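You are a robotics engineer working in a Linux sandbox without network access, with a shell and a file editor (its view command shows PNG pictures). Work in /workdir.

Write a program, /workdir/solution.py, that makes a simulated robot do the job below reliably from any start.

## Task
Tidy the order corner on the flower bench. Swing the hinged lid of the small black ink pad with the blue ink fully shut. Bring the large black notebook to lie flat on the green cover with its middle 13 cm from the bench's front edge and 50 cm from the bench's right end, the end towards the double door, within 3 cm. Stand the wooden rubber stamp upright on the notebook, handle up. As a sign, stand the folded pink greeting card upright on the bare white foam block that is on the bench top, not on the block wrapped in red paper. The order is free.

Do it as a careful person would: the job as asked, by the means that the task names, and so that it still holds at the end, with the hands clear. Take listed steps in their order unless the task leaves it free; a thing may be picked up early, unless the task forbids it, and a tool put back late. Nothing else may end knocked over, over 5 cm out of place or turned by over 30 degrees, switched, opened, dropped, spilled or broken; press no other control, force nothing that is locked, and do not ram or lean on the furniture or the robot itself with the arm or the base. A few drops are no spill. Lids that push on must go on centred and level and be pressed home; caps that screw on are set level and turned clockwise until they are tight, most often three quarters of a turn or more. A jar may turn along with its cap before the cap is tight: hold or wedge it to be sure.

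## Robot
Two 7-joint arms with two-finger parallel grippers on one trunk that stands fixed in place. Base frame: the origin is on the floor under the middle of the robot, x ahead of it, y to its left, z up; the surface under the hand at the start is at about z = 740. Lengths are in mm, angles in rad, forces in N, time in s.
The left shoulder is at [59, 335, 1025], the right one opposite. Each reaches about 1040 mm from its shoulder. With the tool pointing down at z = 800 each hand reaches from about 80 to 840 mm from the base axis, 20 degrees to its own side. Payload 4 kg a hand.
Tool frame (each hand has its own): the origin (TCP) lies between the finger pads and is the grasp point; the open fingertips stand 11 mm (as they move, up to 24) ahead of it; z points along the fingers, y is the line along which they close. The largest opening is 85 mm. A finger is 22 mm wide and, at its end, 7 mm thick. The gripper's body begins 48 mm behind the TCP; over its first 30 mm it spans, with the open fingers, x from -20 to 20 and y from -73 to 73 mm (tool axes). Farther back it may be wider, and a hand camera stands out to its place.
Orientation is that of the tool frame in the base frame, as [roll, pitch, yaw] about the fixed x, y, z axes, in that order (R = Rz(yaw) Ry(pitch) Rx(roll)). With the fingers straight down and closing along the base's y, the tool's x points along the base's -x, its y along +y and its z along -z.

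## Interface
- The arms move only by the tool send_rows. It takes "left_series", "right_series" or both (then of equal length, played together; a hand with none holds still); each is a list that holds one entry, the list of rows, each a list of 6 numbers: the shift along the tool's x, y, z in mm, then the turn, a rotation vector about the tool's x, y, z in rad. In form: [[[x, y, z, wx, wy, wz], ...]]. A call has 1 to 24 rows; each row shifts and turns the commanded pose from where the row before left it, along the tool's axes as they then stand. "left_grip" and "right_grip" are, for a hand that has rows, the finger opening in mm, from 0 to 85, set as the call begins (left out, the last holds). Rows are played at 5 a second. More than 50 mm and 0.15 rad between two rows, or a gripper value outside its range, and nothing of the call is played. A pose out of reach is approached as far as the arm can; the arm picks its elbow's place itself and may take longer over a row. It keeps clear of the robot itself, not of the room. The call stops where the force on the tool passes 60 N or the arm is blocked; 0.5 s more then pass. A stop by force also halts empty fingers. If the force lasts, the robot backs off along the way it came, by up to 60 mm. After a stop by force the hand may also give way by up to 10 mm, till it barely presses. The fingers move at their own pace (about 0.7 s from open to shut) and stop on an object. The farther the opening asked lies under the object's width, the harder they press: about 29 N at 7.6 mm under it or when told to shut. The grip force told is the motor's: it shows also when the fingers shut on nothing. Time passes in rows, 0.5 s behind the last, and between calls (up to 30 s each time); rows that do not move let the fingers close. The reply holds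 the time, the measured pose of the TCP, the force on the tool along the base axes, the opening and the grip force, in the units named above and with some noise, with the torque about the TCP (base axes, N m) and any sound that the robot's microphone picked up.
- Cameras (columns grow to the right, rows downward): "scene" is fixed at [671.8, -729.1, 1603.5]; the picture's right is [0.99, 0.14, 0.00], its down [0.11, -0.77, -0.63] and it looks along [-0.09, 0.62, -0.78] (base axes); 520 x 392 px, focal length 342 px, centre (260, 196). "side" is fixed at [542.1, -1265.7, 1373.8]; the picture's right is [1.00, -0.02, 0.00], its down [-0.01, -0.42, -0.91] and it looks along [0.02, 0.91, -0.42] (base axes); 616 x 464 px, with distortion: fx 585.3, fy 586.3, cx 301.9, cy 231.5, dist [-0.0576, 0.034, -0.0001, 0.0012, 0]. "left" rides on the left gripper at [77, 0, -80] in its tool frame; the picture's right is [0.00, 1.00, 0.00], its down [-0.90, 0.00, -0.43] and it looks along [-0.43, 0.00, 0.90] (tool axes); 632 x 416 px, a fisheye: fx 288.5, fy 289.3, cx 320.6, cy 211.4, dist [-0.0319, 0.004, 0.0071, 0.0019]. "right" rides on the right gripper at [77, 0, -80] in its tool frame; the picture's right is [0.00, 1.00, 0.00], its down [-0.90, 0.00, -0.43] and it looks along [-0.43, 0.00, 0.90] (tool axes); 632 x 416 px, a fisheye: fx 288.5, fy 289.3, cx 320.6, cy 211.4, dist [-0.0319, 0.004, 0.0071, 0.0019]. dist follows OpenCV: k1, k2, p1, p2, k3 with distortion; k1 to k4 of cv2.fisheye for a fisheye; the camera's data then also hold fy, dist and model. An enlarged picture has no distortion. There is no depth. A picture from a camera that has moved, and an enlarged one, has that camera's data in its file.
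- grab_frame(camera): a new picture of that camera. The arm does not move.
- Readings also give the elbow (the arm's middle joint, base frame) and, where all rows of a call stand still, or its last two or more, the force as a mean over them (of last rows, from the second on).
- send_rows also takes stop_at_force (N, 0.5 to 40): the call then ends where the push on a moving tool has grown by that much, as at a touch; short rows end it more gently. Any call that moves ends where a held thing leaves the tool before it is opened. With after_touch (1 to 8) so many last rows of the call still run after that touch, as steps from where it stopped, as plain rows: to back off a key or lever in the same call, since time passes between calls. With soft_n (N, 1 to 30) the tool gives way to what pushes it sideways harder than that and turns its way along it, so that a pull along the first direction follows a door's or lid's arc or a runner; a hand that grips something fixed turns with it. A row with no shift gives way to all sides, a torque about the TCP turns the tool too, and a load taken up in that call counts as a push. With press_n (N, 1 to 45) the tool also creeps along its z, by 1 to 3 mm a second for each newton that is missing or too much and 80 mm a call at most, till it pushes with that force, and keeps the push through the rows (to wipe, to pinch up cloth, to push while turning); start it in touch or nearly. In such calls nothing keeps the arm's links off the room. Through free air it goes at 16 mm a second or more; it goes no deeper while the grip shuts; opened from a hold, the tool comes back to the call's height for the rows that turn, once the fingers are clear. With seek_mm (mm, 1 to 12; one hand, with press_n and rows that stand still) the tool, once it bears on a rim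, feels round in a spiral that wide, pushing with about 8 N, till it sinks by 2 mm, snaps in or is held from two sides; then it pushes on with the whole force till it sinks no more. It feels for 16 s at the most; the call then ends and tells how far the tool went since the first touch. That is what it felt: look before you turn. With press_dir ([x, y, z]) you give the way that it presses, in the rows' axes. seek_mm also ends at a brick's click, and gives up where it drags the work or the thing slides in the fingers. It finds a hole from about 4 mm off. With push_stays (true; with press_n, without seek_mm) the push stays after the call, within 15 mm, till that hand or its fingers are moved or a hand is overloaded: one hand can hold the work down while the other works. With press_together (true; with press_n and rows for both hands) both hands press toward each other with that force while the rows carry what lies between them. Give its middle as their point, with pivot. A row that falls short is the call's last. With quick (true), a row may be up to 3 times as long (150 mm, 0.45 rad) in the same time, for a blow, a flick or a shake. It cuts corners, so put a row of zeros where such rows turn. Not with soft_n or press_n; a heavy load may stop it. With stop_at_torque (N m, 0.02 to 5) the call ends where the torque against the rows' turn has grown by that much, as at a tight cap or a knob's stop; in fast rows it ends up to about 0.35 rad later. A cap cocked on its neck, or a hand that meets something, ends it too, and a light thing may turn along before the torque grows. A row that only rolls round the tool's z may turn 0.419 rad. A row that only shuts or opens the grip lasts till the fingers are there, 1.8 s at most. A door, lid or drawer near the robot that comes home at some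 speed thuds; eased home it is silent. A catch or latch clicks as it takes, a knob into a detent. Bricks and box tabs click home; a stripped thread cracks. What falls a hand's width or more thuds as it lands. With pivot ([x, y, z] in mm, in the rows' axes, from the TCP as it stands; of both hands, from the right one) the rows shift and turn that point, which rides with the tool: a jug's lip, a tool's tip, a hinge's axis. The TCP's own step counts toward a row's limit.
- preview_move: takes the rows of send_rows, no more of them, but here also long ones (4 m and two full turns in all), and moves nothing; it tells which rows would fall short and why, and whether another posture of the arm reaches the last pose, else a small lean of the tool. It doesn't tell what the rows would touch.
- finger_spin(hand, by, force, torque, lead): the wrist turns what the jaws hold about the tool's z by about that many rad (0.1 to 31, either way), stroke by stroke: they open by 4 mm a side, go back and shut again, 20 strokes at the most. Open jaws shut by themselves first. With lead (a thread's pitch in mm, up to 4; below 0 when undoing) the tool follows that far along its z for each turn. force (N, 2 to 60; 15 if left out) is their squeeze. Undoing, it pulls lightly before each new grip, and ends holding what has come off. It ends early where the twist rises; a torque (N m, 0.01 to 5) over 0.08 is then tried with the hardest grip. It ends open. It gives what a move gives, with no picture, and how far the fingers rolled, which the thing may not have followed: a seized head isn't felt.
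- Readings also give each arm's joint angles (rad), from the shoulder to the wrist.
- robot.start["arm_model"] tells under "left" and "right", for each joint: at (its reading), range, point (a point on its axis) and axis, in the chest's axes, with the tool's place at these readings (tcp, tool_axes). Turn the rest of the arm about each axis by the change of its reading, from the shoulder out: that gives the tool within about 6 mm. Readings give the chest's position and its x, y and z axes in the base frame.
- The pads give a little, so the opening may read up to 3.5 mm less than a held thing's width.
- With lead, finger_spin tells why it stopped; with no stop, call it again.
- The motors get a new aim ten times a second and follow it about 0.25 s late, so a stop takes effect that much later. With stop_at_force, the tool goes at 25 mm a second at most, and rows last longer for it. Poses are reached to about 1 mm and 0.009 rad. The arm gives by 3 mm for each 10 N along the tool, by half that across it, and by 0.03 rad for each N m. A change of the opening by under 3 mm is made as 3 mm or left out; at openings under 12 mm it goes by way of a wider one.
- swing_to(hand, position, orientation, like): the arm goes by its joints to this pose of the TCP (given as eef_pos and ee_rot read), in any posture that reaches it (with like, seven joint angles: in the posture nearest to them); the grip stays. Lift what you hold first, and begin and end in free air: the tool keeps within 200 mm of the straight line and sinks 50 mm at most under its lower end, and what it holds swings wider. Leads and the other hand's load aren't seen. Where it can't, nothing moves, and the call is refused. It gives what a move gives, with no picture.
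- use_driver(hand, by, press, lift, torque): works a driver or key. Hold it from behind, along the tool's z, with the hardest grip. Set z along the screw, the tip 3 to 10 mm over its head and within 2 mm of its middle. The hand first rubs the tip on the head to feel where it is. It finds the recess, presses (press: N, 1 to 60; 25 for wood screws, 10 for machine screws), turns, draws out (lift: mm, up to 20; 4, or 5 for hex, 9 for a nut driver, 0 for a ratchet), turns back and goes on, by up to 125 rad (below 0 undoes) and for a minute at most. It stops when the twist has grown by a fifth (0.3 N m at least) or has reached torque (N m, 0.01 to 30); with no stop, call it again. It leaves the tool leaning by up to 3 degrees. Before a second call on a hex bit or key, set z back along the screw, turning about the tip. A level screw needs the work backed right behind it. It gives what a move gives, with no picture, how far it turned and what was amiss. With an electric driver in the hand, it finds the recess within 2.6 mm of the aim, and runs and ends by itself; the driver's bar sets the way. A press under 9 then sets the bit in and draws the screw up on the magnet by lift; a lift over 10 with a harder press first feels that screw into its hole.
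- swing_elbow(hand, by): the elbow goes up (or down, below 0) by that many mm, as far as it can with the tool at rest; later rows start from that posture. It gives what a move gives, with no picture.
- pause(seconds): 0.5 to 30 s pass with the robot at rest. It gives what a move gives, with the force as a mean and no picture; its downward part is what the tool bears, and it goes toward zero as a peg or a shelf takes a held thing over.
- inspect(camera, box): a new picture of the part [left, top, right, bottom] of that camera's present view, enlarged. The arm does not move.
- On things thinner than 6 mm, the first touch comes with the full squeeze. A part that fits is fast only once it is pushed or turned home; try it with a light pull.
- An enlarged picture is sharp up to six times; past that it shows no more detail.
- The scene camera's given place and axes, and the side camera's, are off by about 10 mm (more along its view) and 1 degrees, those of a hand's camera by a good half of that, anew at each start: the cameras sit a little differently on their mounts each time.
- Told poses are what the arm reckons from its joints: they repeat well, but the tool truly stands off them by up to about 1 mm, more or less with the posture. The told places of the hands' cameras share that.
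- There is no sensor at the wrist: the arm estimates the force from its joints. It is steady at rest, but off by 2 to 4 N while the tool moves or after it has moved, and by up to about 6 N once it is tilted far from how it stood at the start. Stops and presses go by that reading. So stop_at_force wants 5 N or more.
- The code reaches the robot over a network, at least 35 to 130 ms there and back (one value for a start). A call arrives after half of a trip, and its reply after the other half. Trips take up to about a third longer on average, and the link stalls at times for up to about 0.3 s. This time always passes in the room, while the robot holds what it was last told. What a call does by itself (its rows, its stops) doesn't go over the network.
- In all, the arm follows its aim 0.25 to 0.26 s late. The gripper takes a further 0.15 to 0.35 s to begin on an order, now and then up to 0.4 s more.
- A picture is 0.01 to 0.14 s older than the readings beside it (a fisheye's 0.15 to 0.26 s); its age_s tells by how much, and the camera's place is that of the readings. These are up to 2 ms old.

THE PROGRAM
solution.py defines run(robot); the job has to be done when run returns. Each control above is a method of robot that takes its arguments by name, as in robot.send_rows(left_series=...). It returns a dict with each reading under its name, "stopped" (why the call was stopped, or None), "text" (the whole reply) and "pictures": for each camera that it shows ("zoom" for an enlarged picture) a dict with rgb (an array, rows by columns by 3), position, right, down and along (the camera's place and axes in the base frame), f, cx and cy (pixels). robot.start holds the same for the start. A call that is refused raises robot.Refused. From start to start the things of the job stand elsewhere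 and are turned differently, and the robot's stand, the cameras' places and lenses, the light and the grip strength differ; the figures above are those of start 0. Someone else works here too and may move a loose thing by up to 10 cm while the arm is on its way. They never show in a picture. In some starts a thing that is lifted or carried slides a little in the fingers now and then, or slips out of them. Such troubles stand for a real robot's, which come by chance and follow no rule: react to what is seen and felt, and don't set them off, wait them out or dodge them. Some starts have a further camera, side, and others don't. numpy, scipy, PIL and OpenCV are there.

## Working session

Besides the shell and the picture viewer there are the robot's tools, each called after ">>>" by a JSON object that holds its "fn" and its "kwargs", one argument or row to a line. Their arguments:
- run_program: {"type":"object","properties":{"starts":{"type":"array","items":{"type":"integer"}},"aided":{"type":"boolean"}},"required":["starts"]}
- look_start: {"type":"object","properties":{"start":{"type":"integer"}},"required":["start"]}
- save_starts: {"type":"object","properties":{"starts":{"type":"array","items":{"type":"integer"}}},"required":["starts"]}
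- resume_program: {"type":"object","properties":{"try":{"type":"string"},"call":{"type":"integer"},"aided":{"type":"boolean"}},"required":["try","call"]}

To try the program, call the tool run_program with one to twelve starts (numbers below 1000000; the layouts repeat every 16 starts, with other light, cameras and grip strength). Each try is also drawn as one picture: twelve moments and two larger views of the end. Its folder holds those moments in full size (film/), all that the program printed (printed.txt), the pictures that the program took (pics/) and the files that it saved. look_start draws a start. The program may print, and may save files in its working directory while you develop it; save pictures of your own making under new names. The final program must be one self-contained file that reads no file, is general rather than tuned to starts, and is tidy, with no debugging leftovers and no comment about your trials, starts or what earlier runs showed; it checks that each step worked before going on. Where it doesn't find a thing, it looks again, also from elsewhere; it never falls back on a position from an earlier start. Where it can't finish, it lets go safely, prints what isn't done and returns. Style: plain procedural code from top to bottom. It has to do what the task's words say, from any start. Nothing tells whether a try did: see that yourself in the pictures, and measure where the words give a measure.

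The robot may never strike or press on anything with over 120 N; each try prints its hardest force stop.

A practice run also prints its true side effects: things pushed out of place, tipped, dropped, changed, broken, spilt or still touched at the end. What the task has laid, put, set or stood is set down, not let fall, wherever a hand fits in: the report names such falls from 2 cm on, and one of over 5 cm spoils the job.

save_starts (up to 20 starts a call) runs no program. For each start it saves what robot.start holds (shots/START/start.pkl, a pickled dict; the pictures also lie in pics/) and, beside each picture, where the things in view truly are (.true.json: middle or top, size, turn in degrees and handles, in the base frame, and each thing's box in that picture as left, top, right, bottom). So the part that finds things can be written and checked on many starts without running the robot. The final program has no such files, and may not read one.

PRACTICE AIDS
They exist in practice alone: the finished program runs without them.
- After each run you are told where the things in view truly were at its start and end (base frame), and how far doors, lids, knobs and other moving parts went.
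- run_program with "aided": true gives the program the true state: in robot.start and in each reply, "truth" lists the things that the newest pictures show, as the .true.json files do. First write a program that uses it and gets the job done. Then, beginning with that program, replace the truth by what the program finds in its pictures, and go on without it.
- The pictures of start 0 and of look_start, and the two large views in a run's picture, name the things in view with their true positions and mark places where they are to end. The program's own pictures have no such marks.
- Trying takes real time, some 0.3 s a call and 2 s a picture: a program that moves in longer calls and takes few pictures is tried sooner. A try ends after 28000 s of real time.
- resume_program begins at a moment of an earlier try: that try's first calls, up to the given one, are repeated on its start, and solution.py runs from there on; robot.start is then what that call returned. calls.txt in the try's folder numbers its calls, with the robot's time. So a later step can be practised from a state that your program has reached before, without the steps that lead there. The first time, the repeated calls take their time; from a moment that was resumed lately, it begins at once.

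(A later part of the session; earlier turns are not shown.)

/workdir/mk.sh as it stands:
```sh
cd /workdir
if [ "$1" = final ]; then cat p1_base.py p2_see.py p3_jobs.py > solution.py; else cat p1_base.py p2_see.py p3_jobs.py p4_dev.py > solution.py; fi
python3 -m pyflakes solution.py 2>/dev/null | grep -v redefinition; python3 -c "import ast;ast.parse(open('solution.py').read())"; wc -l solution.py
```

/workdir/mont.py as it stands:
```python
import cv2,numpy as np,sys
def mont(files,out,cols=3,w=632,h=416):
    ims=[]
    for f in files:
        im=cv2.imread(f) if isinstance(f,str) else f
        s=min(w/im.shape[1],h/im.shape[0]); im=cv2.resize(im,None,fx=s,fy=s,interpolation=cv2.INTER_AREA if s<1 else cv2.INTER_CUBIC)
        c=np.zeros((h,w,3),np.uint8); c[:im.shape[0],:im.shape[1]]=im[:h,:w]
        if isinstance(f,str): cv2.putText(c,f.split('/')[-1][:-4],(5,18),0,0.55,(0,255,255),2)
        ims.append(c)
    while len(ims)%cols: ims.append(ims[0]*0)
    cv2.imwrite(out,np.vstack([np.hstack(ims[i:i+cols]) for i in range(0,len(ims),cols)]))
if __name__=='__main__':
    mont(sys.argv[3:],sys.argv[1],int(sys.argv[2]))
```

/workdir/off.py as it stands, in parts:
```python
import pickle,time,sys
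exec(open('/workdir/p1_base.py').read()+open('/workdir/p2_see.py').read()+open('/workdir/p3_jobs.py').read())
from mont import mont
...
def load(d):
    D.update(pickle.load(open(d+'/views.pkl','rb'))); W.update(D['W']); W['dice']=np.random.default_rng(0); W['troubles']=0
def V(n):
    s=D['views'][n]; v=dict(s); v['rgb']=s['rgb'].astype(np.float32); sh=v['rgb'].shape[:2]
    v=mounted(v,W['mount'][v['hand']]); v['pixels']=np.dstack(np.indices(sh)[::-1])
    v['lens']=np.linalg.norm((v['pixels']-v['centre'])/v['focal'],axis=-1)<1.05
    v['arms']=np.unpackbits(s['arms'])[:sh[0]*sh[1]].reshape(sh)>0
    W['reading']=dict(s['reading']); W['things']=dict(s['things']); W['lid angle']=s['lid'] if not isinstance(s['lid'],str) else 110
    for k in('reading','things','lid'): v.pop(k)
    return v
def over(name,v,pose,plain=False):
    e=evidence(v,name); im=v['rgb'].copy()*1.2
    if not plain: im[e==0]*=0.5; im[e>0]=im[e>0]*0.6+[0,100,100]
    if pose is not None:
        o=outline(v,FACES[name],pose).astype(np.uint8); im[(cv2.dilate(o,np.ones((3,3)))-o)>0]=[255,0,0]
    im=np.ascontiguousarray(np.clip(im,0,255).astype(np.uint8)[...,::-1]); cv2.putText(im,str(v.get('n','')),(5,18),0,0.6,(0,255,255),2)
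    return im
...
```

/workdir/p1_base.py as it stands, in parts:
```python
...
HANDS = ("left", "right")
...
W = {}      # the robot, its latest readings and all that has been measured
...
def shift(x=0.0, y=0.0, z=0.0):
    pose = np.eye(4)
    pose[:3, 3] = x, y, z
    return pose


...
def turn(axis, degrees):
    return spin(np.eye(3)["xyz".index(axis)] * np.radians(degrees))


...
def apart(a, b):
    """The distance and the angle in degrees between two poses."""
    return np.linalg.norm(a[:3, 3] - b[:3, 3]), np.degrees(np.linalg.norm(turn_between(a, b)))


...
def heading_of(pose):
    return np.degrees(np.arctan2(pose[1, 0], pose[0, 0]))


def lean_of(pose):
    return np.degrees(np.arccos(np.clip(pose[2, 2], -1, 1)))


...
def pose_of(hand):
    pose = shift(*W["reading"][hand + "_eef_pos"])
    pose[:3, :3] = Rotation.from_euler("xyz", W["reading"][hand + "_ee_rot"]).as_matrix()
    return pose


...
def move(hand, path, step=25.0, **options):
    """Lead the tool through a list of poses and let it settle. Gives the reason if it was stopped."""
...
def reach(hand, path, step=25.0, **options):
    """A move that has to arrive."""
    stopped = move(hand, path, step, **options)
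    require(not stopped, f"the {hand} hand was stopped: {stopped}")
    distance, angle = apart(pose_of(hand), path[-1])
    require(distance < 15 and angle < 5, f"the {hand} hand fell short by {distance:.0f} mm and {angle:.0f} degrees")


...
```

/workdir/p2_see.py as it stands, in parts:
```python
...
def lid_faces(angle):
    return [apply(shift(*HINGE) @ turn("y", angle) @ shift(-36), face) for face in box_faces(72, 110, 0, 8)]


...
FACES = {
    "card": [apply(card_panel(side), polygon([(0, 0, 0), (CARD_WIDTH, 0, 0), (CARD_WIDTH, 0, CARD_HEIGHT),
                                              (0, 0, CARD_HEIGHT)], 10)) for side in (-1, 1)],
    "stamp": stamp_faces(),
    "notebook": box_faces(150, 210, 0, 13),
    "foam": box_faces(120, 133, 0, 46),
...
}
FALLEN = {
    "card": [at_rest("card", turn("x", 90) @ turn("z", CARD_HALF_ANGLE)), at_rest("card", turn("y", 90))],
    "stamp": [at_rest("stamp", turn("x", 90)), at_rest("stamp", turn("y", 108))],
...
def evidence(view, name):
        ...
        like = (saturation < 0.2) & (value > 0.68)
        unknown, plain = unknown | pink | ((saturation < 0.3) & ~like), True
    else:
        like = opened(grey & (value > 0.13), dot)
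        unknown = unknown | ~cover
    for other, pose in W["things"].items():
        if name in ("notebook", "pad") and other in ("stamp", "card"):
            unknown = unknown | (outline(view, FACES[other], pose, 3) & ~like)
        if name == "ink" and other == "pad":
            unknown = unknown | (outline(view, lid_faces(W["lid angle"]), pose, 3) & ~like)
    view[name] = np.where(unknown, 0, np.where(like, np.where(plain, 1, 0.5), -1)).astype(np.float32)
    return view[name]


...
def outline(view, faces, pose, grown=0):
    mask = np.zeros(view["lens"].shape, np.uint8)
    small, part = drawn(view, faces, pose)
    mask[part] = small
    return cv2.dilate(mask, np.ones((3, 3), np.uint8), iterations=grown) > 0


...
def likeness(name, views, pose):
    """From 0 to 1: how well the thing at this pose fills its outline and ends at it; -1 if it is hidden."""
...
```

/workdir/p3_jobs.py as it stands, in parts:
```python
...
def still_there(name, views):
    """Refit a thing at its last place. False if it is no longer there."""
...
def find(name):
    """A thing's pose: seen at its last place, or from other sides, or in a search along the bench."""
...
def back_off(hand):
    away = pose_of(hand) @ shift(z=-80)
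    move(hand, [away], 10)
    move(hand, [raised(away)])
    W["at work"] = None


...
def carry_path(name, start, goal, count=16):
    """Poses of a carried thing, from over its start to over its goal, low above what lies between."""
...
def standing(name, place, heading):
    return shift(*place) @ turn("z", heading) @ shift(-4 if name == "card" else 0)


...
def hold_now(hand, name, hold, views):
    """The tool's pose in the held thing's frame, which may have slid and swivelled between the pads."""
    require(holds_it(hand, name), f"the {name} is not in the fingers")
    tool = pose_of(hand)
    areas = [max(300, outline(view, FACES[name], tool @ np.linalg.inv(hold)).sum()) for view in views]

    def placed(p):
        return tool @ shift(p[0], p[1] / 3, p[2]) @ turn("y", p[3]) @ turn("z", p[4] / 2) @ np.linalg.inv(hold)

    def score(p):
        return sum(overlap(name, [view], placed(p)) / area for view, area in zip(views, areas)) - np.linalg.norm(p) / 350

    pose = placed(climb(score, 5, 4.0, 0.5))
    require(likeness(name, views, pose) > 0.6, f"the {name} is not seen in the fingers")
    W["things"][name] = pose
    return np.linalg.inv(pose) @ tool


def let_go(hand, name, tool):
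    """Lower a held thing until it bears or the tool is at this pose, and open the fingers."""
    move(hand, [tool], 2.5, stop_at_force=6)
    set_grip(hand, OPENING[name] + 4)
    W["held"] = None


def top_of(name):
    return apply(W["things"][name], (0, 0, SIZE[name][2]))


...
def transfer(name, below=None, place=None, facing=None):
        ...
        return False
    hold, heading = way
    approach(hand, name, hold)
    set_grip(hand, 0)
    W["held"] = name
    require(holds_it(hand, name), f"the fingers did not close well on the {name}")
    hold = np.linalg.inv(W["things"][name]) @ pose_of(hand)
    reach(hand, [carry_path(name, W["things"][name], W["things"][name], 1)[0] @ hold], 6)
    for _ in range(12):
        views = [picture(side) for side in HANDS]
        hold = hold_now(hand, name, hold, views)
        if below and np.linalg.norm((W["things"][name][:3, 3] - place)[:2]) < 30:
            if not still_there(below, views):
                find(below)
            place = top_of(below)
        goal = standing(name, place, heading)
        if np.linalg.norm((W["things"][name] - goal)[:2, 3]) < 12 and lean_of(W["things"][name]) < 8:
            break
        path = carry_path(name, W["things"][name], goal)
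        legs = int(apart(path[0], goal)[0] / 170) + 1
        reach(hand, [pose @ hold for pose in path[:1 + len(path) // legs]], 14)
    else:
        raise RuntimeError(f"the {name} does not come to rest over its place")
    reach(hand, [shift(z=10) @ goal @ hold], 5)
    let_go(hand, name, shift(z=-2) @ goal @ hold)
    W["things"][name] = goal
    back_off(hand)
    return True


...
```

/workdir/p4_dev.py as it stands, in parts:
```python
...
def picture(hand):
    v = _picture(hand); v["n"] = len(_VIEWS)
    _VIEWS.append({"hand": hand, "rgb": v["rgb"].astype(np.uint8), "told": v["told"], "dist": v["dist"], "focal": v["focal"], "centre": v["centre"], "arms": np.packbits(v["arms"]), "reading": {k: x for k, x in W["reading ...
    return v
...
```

```bash
cd /workdir; grep -n "stamp" runs/009_start14/trace.txt | sed -e 's/  */ /g' | cut -c1-170 | head -50
```

```text
3: 0.0 #1 TRUE stamp [366.0, -295.0, 779.0, 41.0, 0.0] 
25: 50.5 #29 detect stamp [2, 3, 4, 5] rests1 0.96 (365.3 -295.0 740.0 h-140 l0) [1.5s]
103: 203.4 #110 still_there stamp [38] True [0.99] (366.8 -295.5 740.0 h-140 l0) 
131: 245.9 #139 still_there stamp [46] True [1.0] (365.8 -294.5 740.0 h-139 l0) 
133: 256.8 #142 plan_transfer right stamp 1369 ways [3.9s]
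136: 273.6 #146 get_ready stamp right hold [ 0. 0. 54.] z [ 0.17 -0.3 -0.94] x [-0.47 0.81 -0.34] heading -149 [4.3s]
137: 273.6 #147 still_there stamp [47] True [0.93] (366.3 -295.0 740.0 h-145 l0) 
139: 277.6 #149 still_there stamp [48] True [0.89] (364.8 -293.5 740.0 h-140 l0) 
141: 280.3 #151 still_there stamp [49] True [0.89] (364.8 -294.5 740.0 h-145 l0) 
143: 282.7 #153 still_there stamp [50] True [0.85] (365.3 -294.5 740.0 h-150 l0) 
145: 285.2 #155 still_there stamp [51] False [0.8] (365.3 -294.5 740.0 h-150 l0) 
146: 285.2 #155 !!!! TROUBLE the stamp is not where it was like 0.74
149: 289.8 #157 attempt stand_stamp -> False [5.9s]
153: 299.1 #164 still_there stamp [53] False [0.9] (365.3 -294.5 740.0 h-150 l0) 
155: 309.9 #168 detect stamp [53, 54] rests1 0.94 (365.8 -294.8 740.0 h43 l0) 
156: 309.9 #168 detect stamp [53, 54] rests2 0.67 (379.9 -273.0 775.6 h53 l108) [1.9s]
158: 319.2 #171 plan_transfer right stamp 1361 ways [3.7s]
161: 334.4 #175 get_ready stamp right hold [ 0. 0. 54.] z [-0.17 0.3 -0.94] x [ 0.47 -0.81 -0.34] heading 33 [4.2s]
162: 334.4 #176 still_there stamp [55] True [0.94] (365.8 -294.8 740.0 h33 l0) 
164: 338.5 #178 still_there stamp [56] True [0.89] (365.3 -293.8 740.0 h27 l0) 
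166: 340.9 #180 still_there stamp [57] True [0.88] (364.3 -293.8 740.0 h38 l0) 
168: 343.4 #182 still_there stamp [58] True [0.85] (363.3 -294.3 740.0 h29 l0) 
170: 345.8 #184 still_there stamp [59] False [0.81] (363.3 -294.3 740.0 h29 l0) 
171: 345.8 #184 !!!! TROUBLE the stamp is not where it was like 0.73
174: 350.2 #186 attempt stand_stamp -> False [9.1s]
178: 359.0 #193 still_there stamp [61] False [0.88] (363.3 -294.3 740.0 h29 l0) 
180: 369.1 #197 detect stamp [61, 62] rests1 0.94 (366.2 -295.2 740.0 h41 l0) 
181: 369.1 #197 detect stamp [61, 62] rests2 0.66 (380.0 -273.9 775.6 h53 l108) [2.1s]
183: 378.2 #200 plan_transfer right stamp 1366 ways [3.4s]
186: 387.5 #203 get_ready stamp right hold [ 0. 0. 54.] z [-0. -0. -1.] x [ 0.87 0.5 -0. ] heading 31 [3.8s]
187: 387.5 #204 still_there stamp [63] True [0.99] (366.2 -296.7 740.0 h45 l0) 
189: 391.6 #206 still_there stamp [64] True [0.99] (366.7 -296.2 740.0 h43 l0) 
191: 394.2 #208 still_there stamp [65] True [0.99] (366.7 -296.7 740.0 h43 l0) 
193: 396.6 #210 still_there stamp [66] True [0.98] (367.2 -296.7 740.0 h43 l0) 
195: 399.0 #212 still_there stamp [67] True [0.97] (366.7 -296.2 740.0 h44 l0) 
197: 403.5 #214 TRUE stamp [368.0, -296.0, 812.0, 41.0, 1.0] 
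199: 403.5 #216 hold_now stamp [68, 69] 0.94 (367.6 -298.2 768.6 h45 l2) slid [-3.5 1.2 4. ] 2.4deg 
200: 408.7 #217 TRUE stamp [416.0, -160.0, 817.0, 34.0, 1.0] 
202: 408.7 #219 hold_now stamp [70, 71] 0.93 (414.9 -164.1 773.5 h38 l1) slid [-0.5 0.2 0. ] 0.5deg 
203: 413.7 #220 TRUE stamp [466.0, -24.0, 815.0, 27.0, 2.0] 
205: 413.7 #222 hold_now stamp [72, 73] 0.98 (465.9 -27.3 774.4 h31 l1) slid [ 3. 1.3 -2. ] 1.0deg 
207: 416.1 #223 TRUE stamp [465.0, -27.0, 804.0, 26.0, 1.0] 
209: 418.1 #224 TRUE stamp [464.0, -27.0, 792.0, 26.0, 1.0] 
214: 424.3 #227 attempt stand_stamp -> False [10.7s]
218: 439.4 #234 still_there stamp [75] True [1.0] (463.4 -26.6 753.0 h32 l0) 
219: 439.4 #234 attempt stand_stamp -> True 
234: 463.2 #253 still_there stamp [81] True [1.0] (463.4 -25.6 753.0 h28 l0) 
235: 463.2 #253 attempt stand_stamp -> True 
```

```bash
cd /workdir; grep -n "card" runs/009_start16/trace.txt | sed -e 's/  */ /g' | cut -c1-170 | head -70
```

```text
4: 0.0 #1 TRUE card [633.0, 514.0, 814.0, 17.0, 0.0] 
26: 47.7 #28 detect card [6, 7, 8, 9] rests1 1.00 (634.8 501.8 740.0 h33 l0) 
58: 118.3 #60 still_there card [18] True [1.0] (634.3 501.3 740.0 h34 l0) 
60: 122.8 #62 plan_transfer left card 0 ways 
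62: 128.5 #65 plan_transfer left card 0 ways 
64: 133.7 #68 plan_transfer right card 0 ways 
65: 133.7 #68 get_ready card None [1.6s]
67: 138.3 #70 plan_transfer left card 823 ways [1.6s]
70: 157.1 #75 get_ready card left hold [ 26. 22. 124.] z [-0. -0. -1.] x [-0.96 -0.28 0. ] heading 184 [1.9s]
71: 157.1 #77 still_there card [19, 20] True [1.0, 1.0] (632.3 500.3 740.0 h33 l0) 
73: 160.1 #80 still_there card [21, 22] True [0.99, 1.0] (632.3 500.3 740.0 h32 l0) 
75: 162.7 #83 still_there card [23, 24] True [1.0, 1.0] (632.3 500.3 740.0 h33 l0) 
77: 165.2 #86 still_there card [25, 26] True [0.99, 1.0] (631.8 499.8 740.0 h33 l0) 
79: 167.6 #89 still_there card [27, 28] True [0.98, 1.0] (631.8 499.8 740.0 h33 l0) 
81: 172.4 #91 TRUE card [632.0, 514.0, 858.0, 17.0, 0.0] 
83: 172.4 #93 hold_now card [29, 30] 0.98 (628.3 496.6 784.3 h32 l2) slid [-0.5 0.2 0.5] 2.5deg 
84: 178.3 #94 TRUE card [589.0, 433.0, 857.0, 126.0, 6.0] 
86: 181.1 #95 TRUE card [585.0, 398.0, 856.0, 169.0, 6.0] 
88: 181.1 #97 hold_now card [31, 32] 0.85 (605.1 414.1 785.3 h-176 l3) slid [ 3. -0.7 1. ] 3.0deg 
89: 184.0 #98 TRUE card [567.0, 391.0, 814.0, 169.0, 0.0] 
95: 190.8 #102 attempt stand_card -> False [5.7s]
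99: 203.5 #109 still_there card [34] False [0.61] (596.2 411.3 740.0 h-176 l0) 
101: 217.1 #113 detect card [34, 35] rests1 1.00 (574.1 404.5 740.0 h-175 l0) 
103: 221.7 #115 plan_transfer left card 225 ways [1.7s]
106: 229.9 #119 get_ready card left hold [ 28. -23. 123.] z [-0.41 0.12 -0.91] x [-0.87 0.25 0.42] heading -165 [2.2s]
107: 229.9 #121 still_there card [36, 37] True [1.0, 0.99] (574.6 404.5 740.0 h-175 l0) 
109: 232.9 #124 still_there card [38, 39] True [1.0, 1.0] (573.6 404.0 740.0 h-175 l0) 
111: 235.4 #127 still_there card [40, 41] True [0.98, 1.0] (574.1 403.5 740.0 h-175 l0) 
113: 237.9 #130 still_there card [42, 43] True [1.0, 0.99] (574.1 403.5 740.0 h-175 l0) 
115: 240.5 #133 still_there card [44, 45] True [1.0, 0.99] (574.1 403.5 740.0 h-175 l0) 
117: 245.3 #135 TRUE card [561.0, 392.0, 833.0, 169.0, 0.0] 
119: 245.3 #137 hold_now card [46, 47] 1.00 (568.1 405.2 759.5 h-176 l1) slid [-15. -0.5 19.5] 0.7deg 
120: 250.5 #138 TRUE card [710.0, 328.0, 857.0, 174.0, 0.0] 
122: 250.5 #140 hold_now card [48, 49] 1.00 (716.3 342.0 784.2 h-171 l1) slid [ 0. 0. -0.5] 0.2deg 
123: 255.7 #141 TRUE card [861.0, 263.0, 887.0, 180.0, 0.0] 
125: 255.7 #143 hold_now card [50, 51] 1.00 (866.4 277.2 813.3 h-164 l0) slid [ 0. -0.3 0.5] 0.7deg 
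127: 258.2 #144 TRUE card [860.0, 265.0, 870.0, 180.0, 0.0] 
129: 260.2 #145 TRUE card [859.0, 264.0, 858.0, 179.0, 0.0] 
131: 261.9 #146 TRUE card [859.0, 264.0, 860.0, 179.0, 0.0] 
135: 265.8 #148 attempt stand_card -> False [7.2s]
139: 273.5 #155 still_there card [53] True [1.0] (869.3 278.8 786.0 h-165 l0) 
140: 273.5 #155 attempt stand_card -> True 
227: 437.8 #250 still_there card [84] True [1.0] (868.3 277.3 786.0 h-165 l0) 
228: 437.8 #250 attempt stand_card -> True 
```

```bash
cd /workdir; python3 off.py runs/009_start14 v/a.png stamp:47 stamp:49 stamp:51 raw:47 raw:51 stamp:53; python3 off.py runs/009_start16 v/b.png card:29 card:30 card:31 card:32 raw:31 raw:32; sed -n 80,99p runs/009_start16/trace.txt | sed -e 's/  */ /g' | cut -c1-220
```

```text
stamp:47 0.93
stamp:49 0.89
stamp:51 0.8
stamp:53 0.91
card:29 0.97
card:30 1.0
card:31 0.66
card:32 0.6
 169.9 #90 send_rows left 4 {'left_grip': 0.0} [641.9, 532.5, 864.2] F [1.5, -0.8, 0.8] gap 1.2 
 172.4 #91 TRUE card [632.0, 514.0, 858.0, 17.0, 0.0] 
 172.4 #91 send_rows left 10 {} [642.0, 532.8, 907.5] F [1.2, -1.1, -0.6] gap 1.2 
 172.4 #93 hold_now card [29, 30] 0.98 (628.3 496.6 784.3 h32 l2) slid [-0.5 0.2 0.5] 2.5deg 
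 178.3 #94 TRUE card [589.0, 433.0, 857.0, 126.0, 6.0] 
 178.3 #94 send_rows left 24 {} [572.1, 435.7, 910.7] F [0.5, -0.2, -0.3] gap 1.2 
 181.1 #95 TRUE card [585.0, 398.0, 856.0, 169.0, 6.0] 
 181.1 #95 send_rows left 11 {} [572.1, 387.6, 909.5] F [0.0, 0.3, -0.6] gap 1.2 
 181.1 #97 hold_now card [31, 32] 0.85 (605.1 414.1 785.3 h-176 l3) slid [ 3. -0.7 1. ] 3.0deg 
 184.0 #98 TRUE card [567.0, 391.0, 814.0, 169.0, 0.0] 
 184.0 #98 send_rows left 9 {} [570.4, 386.1, 878.2] F [1.2, -0.7, 4.0] gap 1.2 
 185.2 #99 send_rows left 8 {'stop_at_force': 6} [570.2, 386.1, 878.2] F [0.7, -0.3, 1.6] gap 1.2 STOP stopped in row 3 (left hand): the force on the tool changed ['stopped in row 3 (left hand): the force on the tool cha
 186.9 #100 send_rows left 4 {'left_grip': 20.0} [569.2, 386.3, 878.1] F [1.1, -0.6, 0.0] gap 20.1 
 189.7 #101 send_rows left 11 {} [576.9, 388.9, 957.5] F [1.0, -0.8, 0.3] gap 20.1 
 190.8 #102 send_rows left 3 {} [576.9, 388.8, 957.4] F [1.0, -0.8, 0.2] gap 20.1 
 190.8 #102 attempt stand_card -> False [5.7s]
 200.0 #105 travel left to [776.7, 325.3, 971.5] q [-0.0, 0.8, 0.23, 1.0, -0.49, 1.05, -2.3] cost 3.3 of 55 
 200.0 #106 still_there foam [33] True [1.0] (861.4 275.8 740.0 h127 l0) 
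 203.5 #108 travel left to [596.1, 411.3, 1044.1] q [0.04, 0.58, 0.38, 1.09, -0.21, 1.51, -2.32] cost 3.2 of 150 
 203.5 #109 still_there card [34] False [0.61] (596.2 411.3 740.0 h-176 l0) 
```

View /workdir/v/a.png

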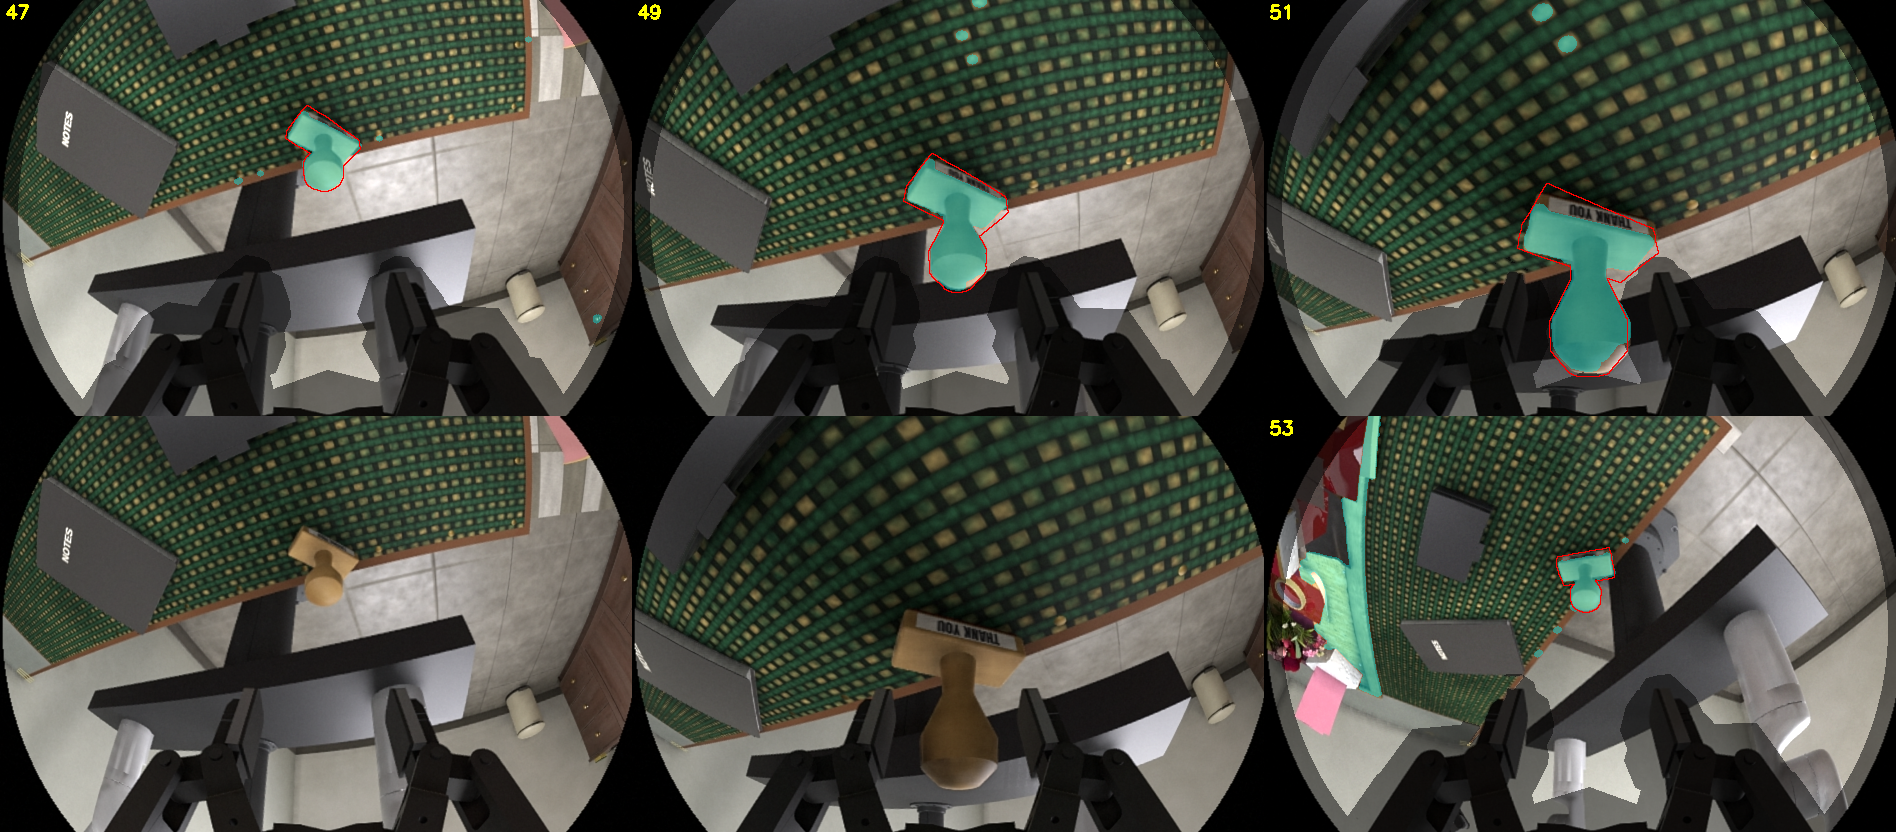

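View /workdir/v/b.png

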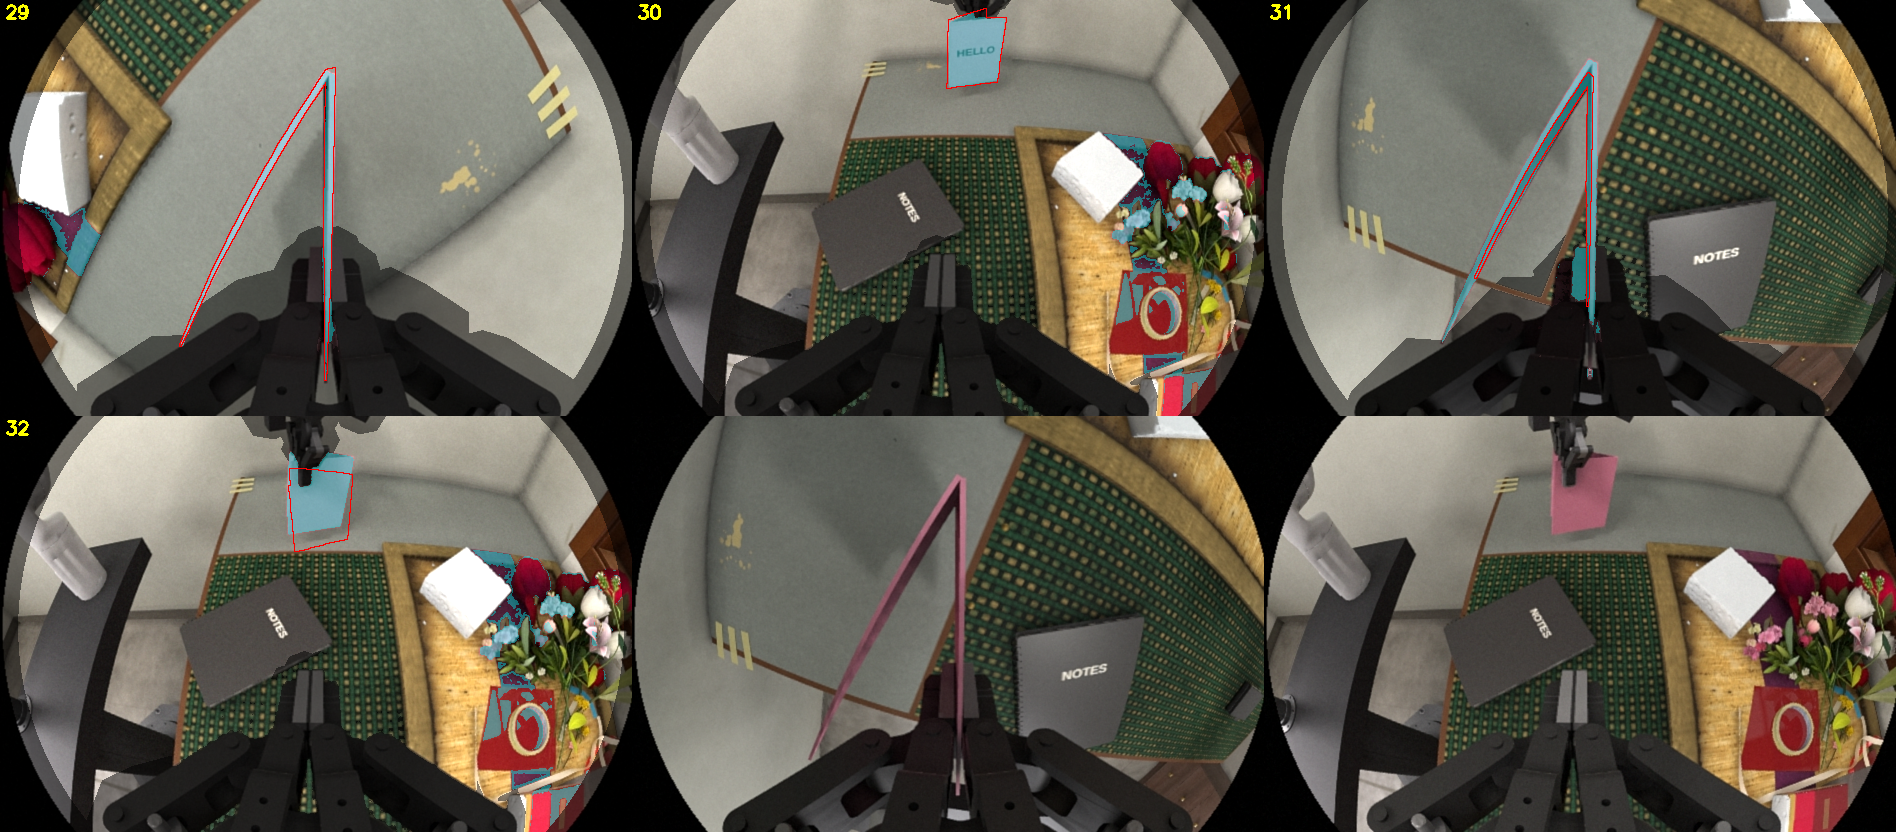

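```bash
cd /workdir; python3 - <<'E'
s=open('p2_see.py').read()
old='''        if name == "ink" and other == "pad":
            unknown = unknown | (outline(view, lid_faces(W["lid angle"]), pose, 3) & ~like)
'''
new=old+'''        if name == other == "stamp":
            unknown = unknown | (outline(view, LABELLED_FACES, pose, 1) & (saturation < 0.3) & ~like)
'''
assert old in s; s=s.replace(old,new)
old='''FALLEN = {
'''
new='''LABELLED_FACES = FACES["stamp"][0:4:2]     # one long side of the stamp bears a white label
FALLEN = {
'''
assert old in s; s=s.replace(old,new)
open('p2_see.py','w').write(s)
s=open('p3_jobs.py').read()
old='''    tool = pose_of(hand)
    areas = [max(300, outline(view, FACES[name], tool @ np.linalg.inv(hold)).sum()) for view in views]
'''
new='''    tool = pose_of(hand)
    W["things"][name] = tool @ np.linalg.inv(hold)
    areas = [max(300, outline(view, FACES[name], W["things"][name]).sum()) for view in views]
'''
assert old in s; s=s.replace(old,new)
open('p3_jobs.py','w').write(s)
E
cat > t2.py <<'E'
from off import *
load('runs/009_start14')
true=shift(366,-295,740)@turn('z',41)
ims=[]
for seq in ([47,48,49,50,51],[55,56,57,58,59]):
    pose=true
    for n in seq:
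        v=V(n); W['things']['stamp']=pose
        ok=still_there('stamp',[v]); pose=W['things']['stamp']
        print(n,ok,round(likeness('stamp',[v],pose),2),pose[:2,3].round(1),round(heading_of(pose)))
        if n in(49,51,59): ims.append(over('stamp',v,pose))
mont(ims,'v/a.png',3)
E
python3 t2.py
```

```text
47 True 0.99 [ 367.  -295.5] 40
48 True 0.97 [ 366. -294.] 41
49 True 0.96 [ 365. -295.] 42
50 True 0.94 [ 365.5 -294.5] 41
51 True 0.92 [ 364.5 -294.5] 41
55 True 0.99 [ 366.5 -295.5] 37
56 True 0.97 [ 366.  -294.5] 38
57 True 0.96 [ 365.5 -294. ] 41
58 True 0.94 [ 365. -295.] 42
59 True 0.91 [ 364.5 -294. ] 42
```

View /workdir/v/a.png

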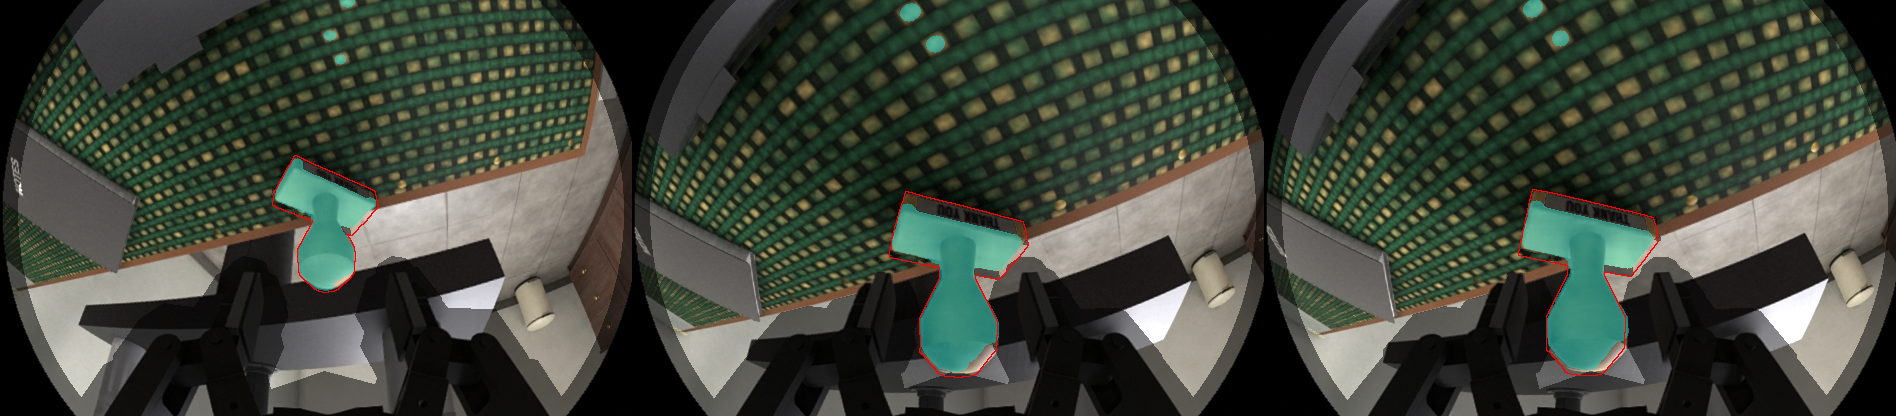

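```bash
cd /workdir; python3 - <<'E'
s=open('p3_jobs.py').read()
old=s[s.index('''    for _ in range(12):
        views = [picture(side) for side in HANDS]'''):s.index('''    W["things"][name] = goal
    back_off(hand)''')]
new='''    lowered = False
    for _ in range(14):
        views = [picture(side) for side in HANDS]
        hold = hold_now(hand, name, hold, views)
        if below and not lowered and np.linalg.norm((W["things"][name][:3, 3] - place)[:2]) < 30:
            if not still_there(below, views):
                find(below)
            place = top_of(below)
        goal = standing(name, place, heading)
        if np.linalg.norm((W["things"][name] - goal)[:2, 3]) > 12 or lean_of(W["things"][name]) > 8:
            path = carry_path(name, W["things"][name], goal)
            legs = int(apart(path[0], goal)[0] / 170) + 1
            reach(hand, [pose @ hold for pose in path[:1 + len(path) // legs]], 14)
            lowered = False
        elif lowered:
            break
        else:
            move(hand, [shift(z=9) @ goal @ hold], 4, stop_at_force=6)
            lowered = True
    else:
        raise RuntimeError(f"the {name} does not come to rest over its place")
    let_go(hand, name, shift(z=-2) @ goal @ hold)
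'''
s=s.replace(old,new)
open('p3_jobs.py','w').write(s)
E
sh mk.sh
```

```text
1288 solution.py
```

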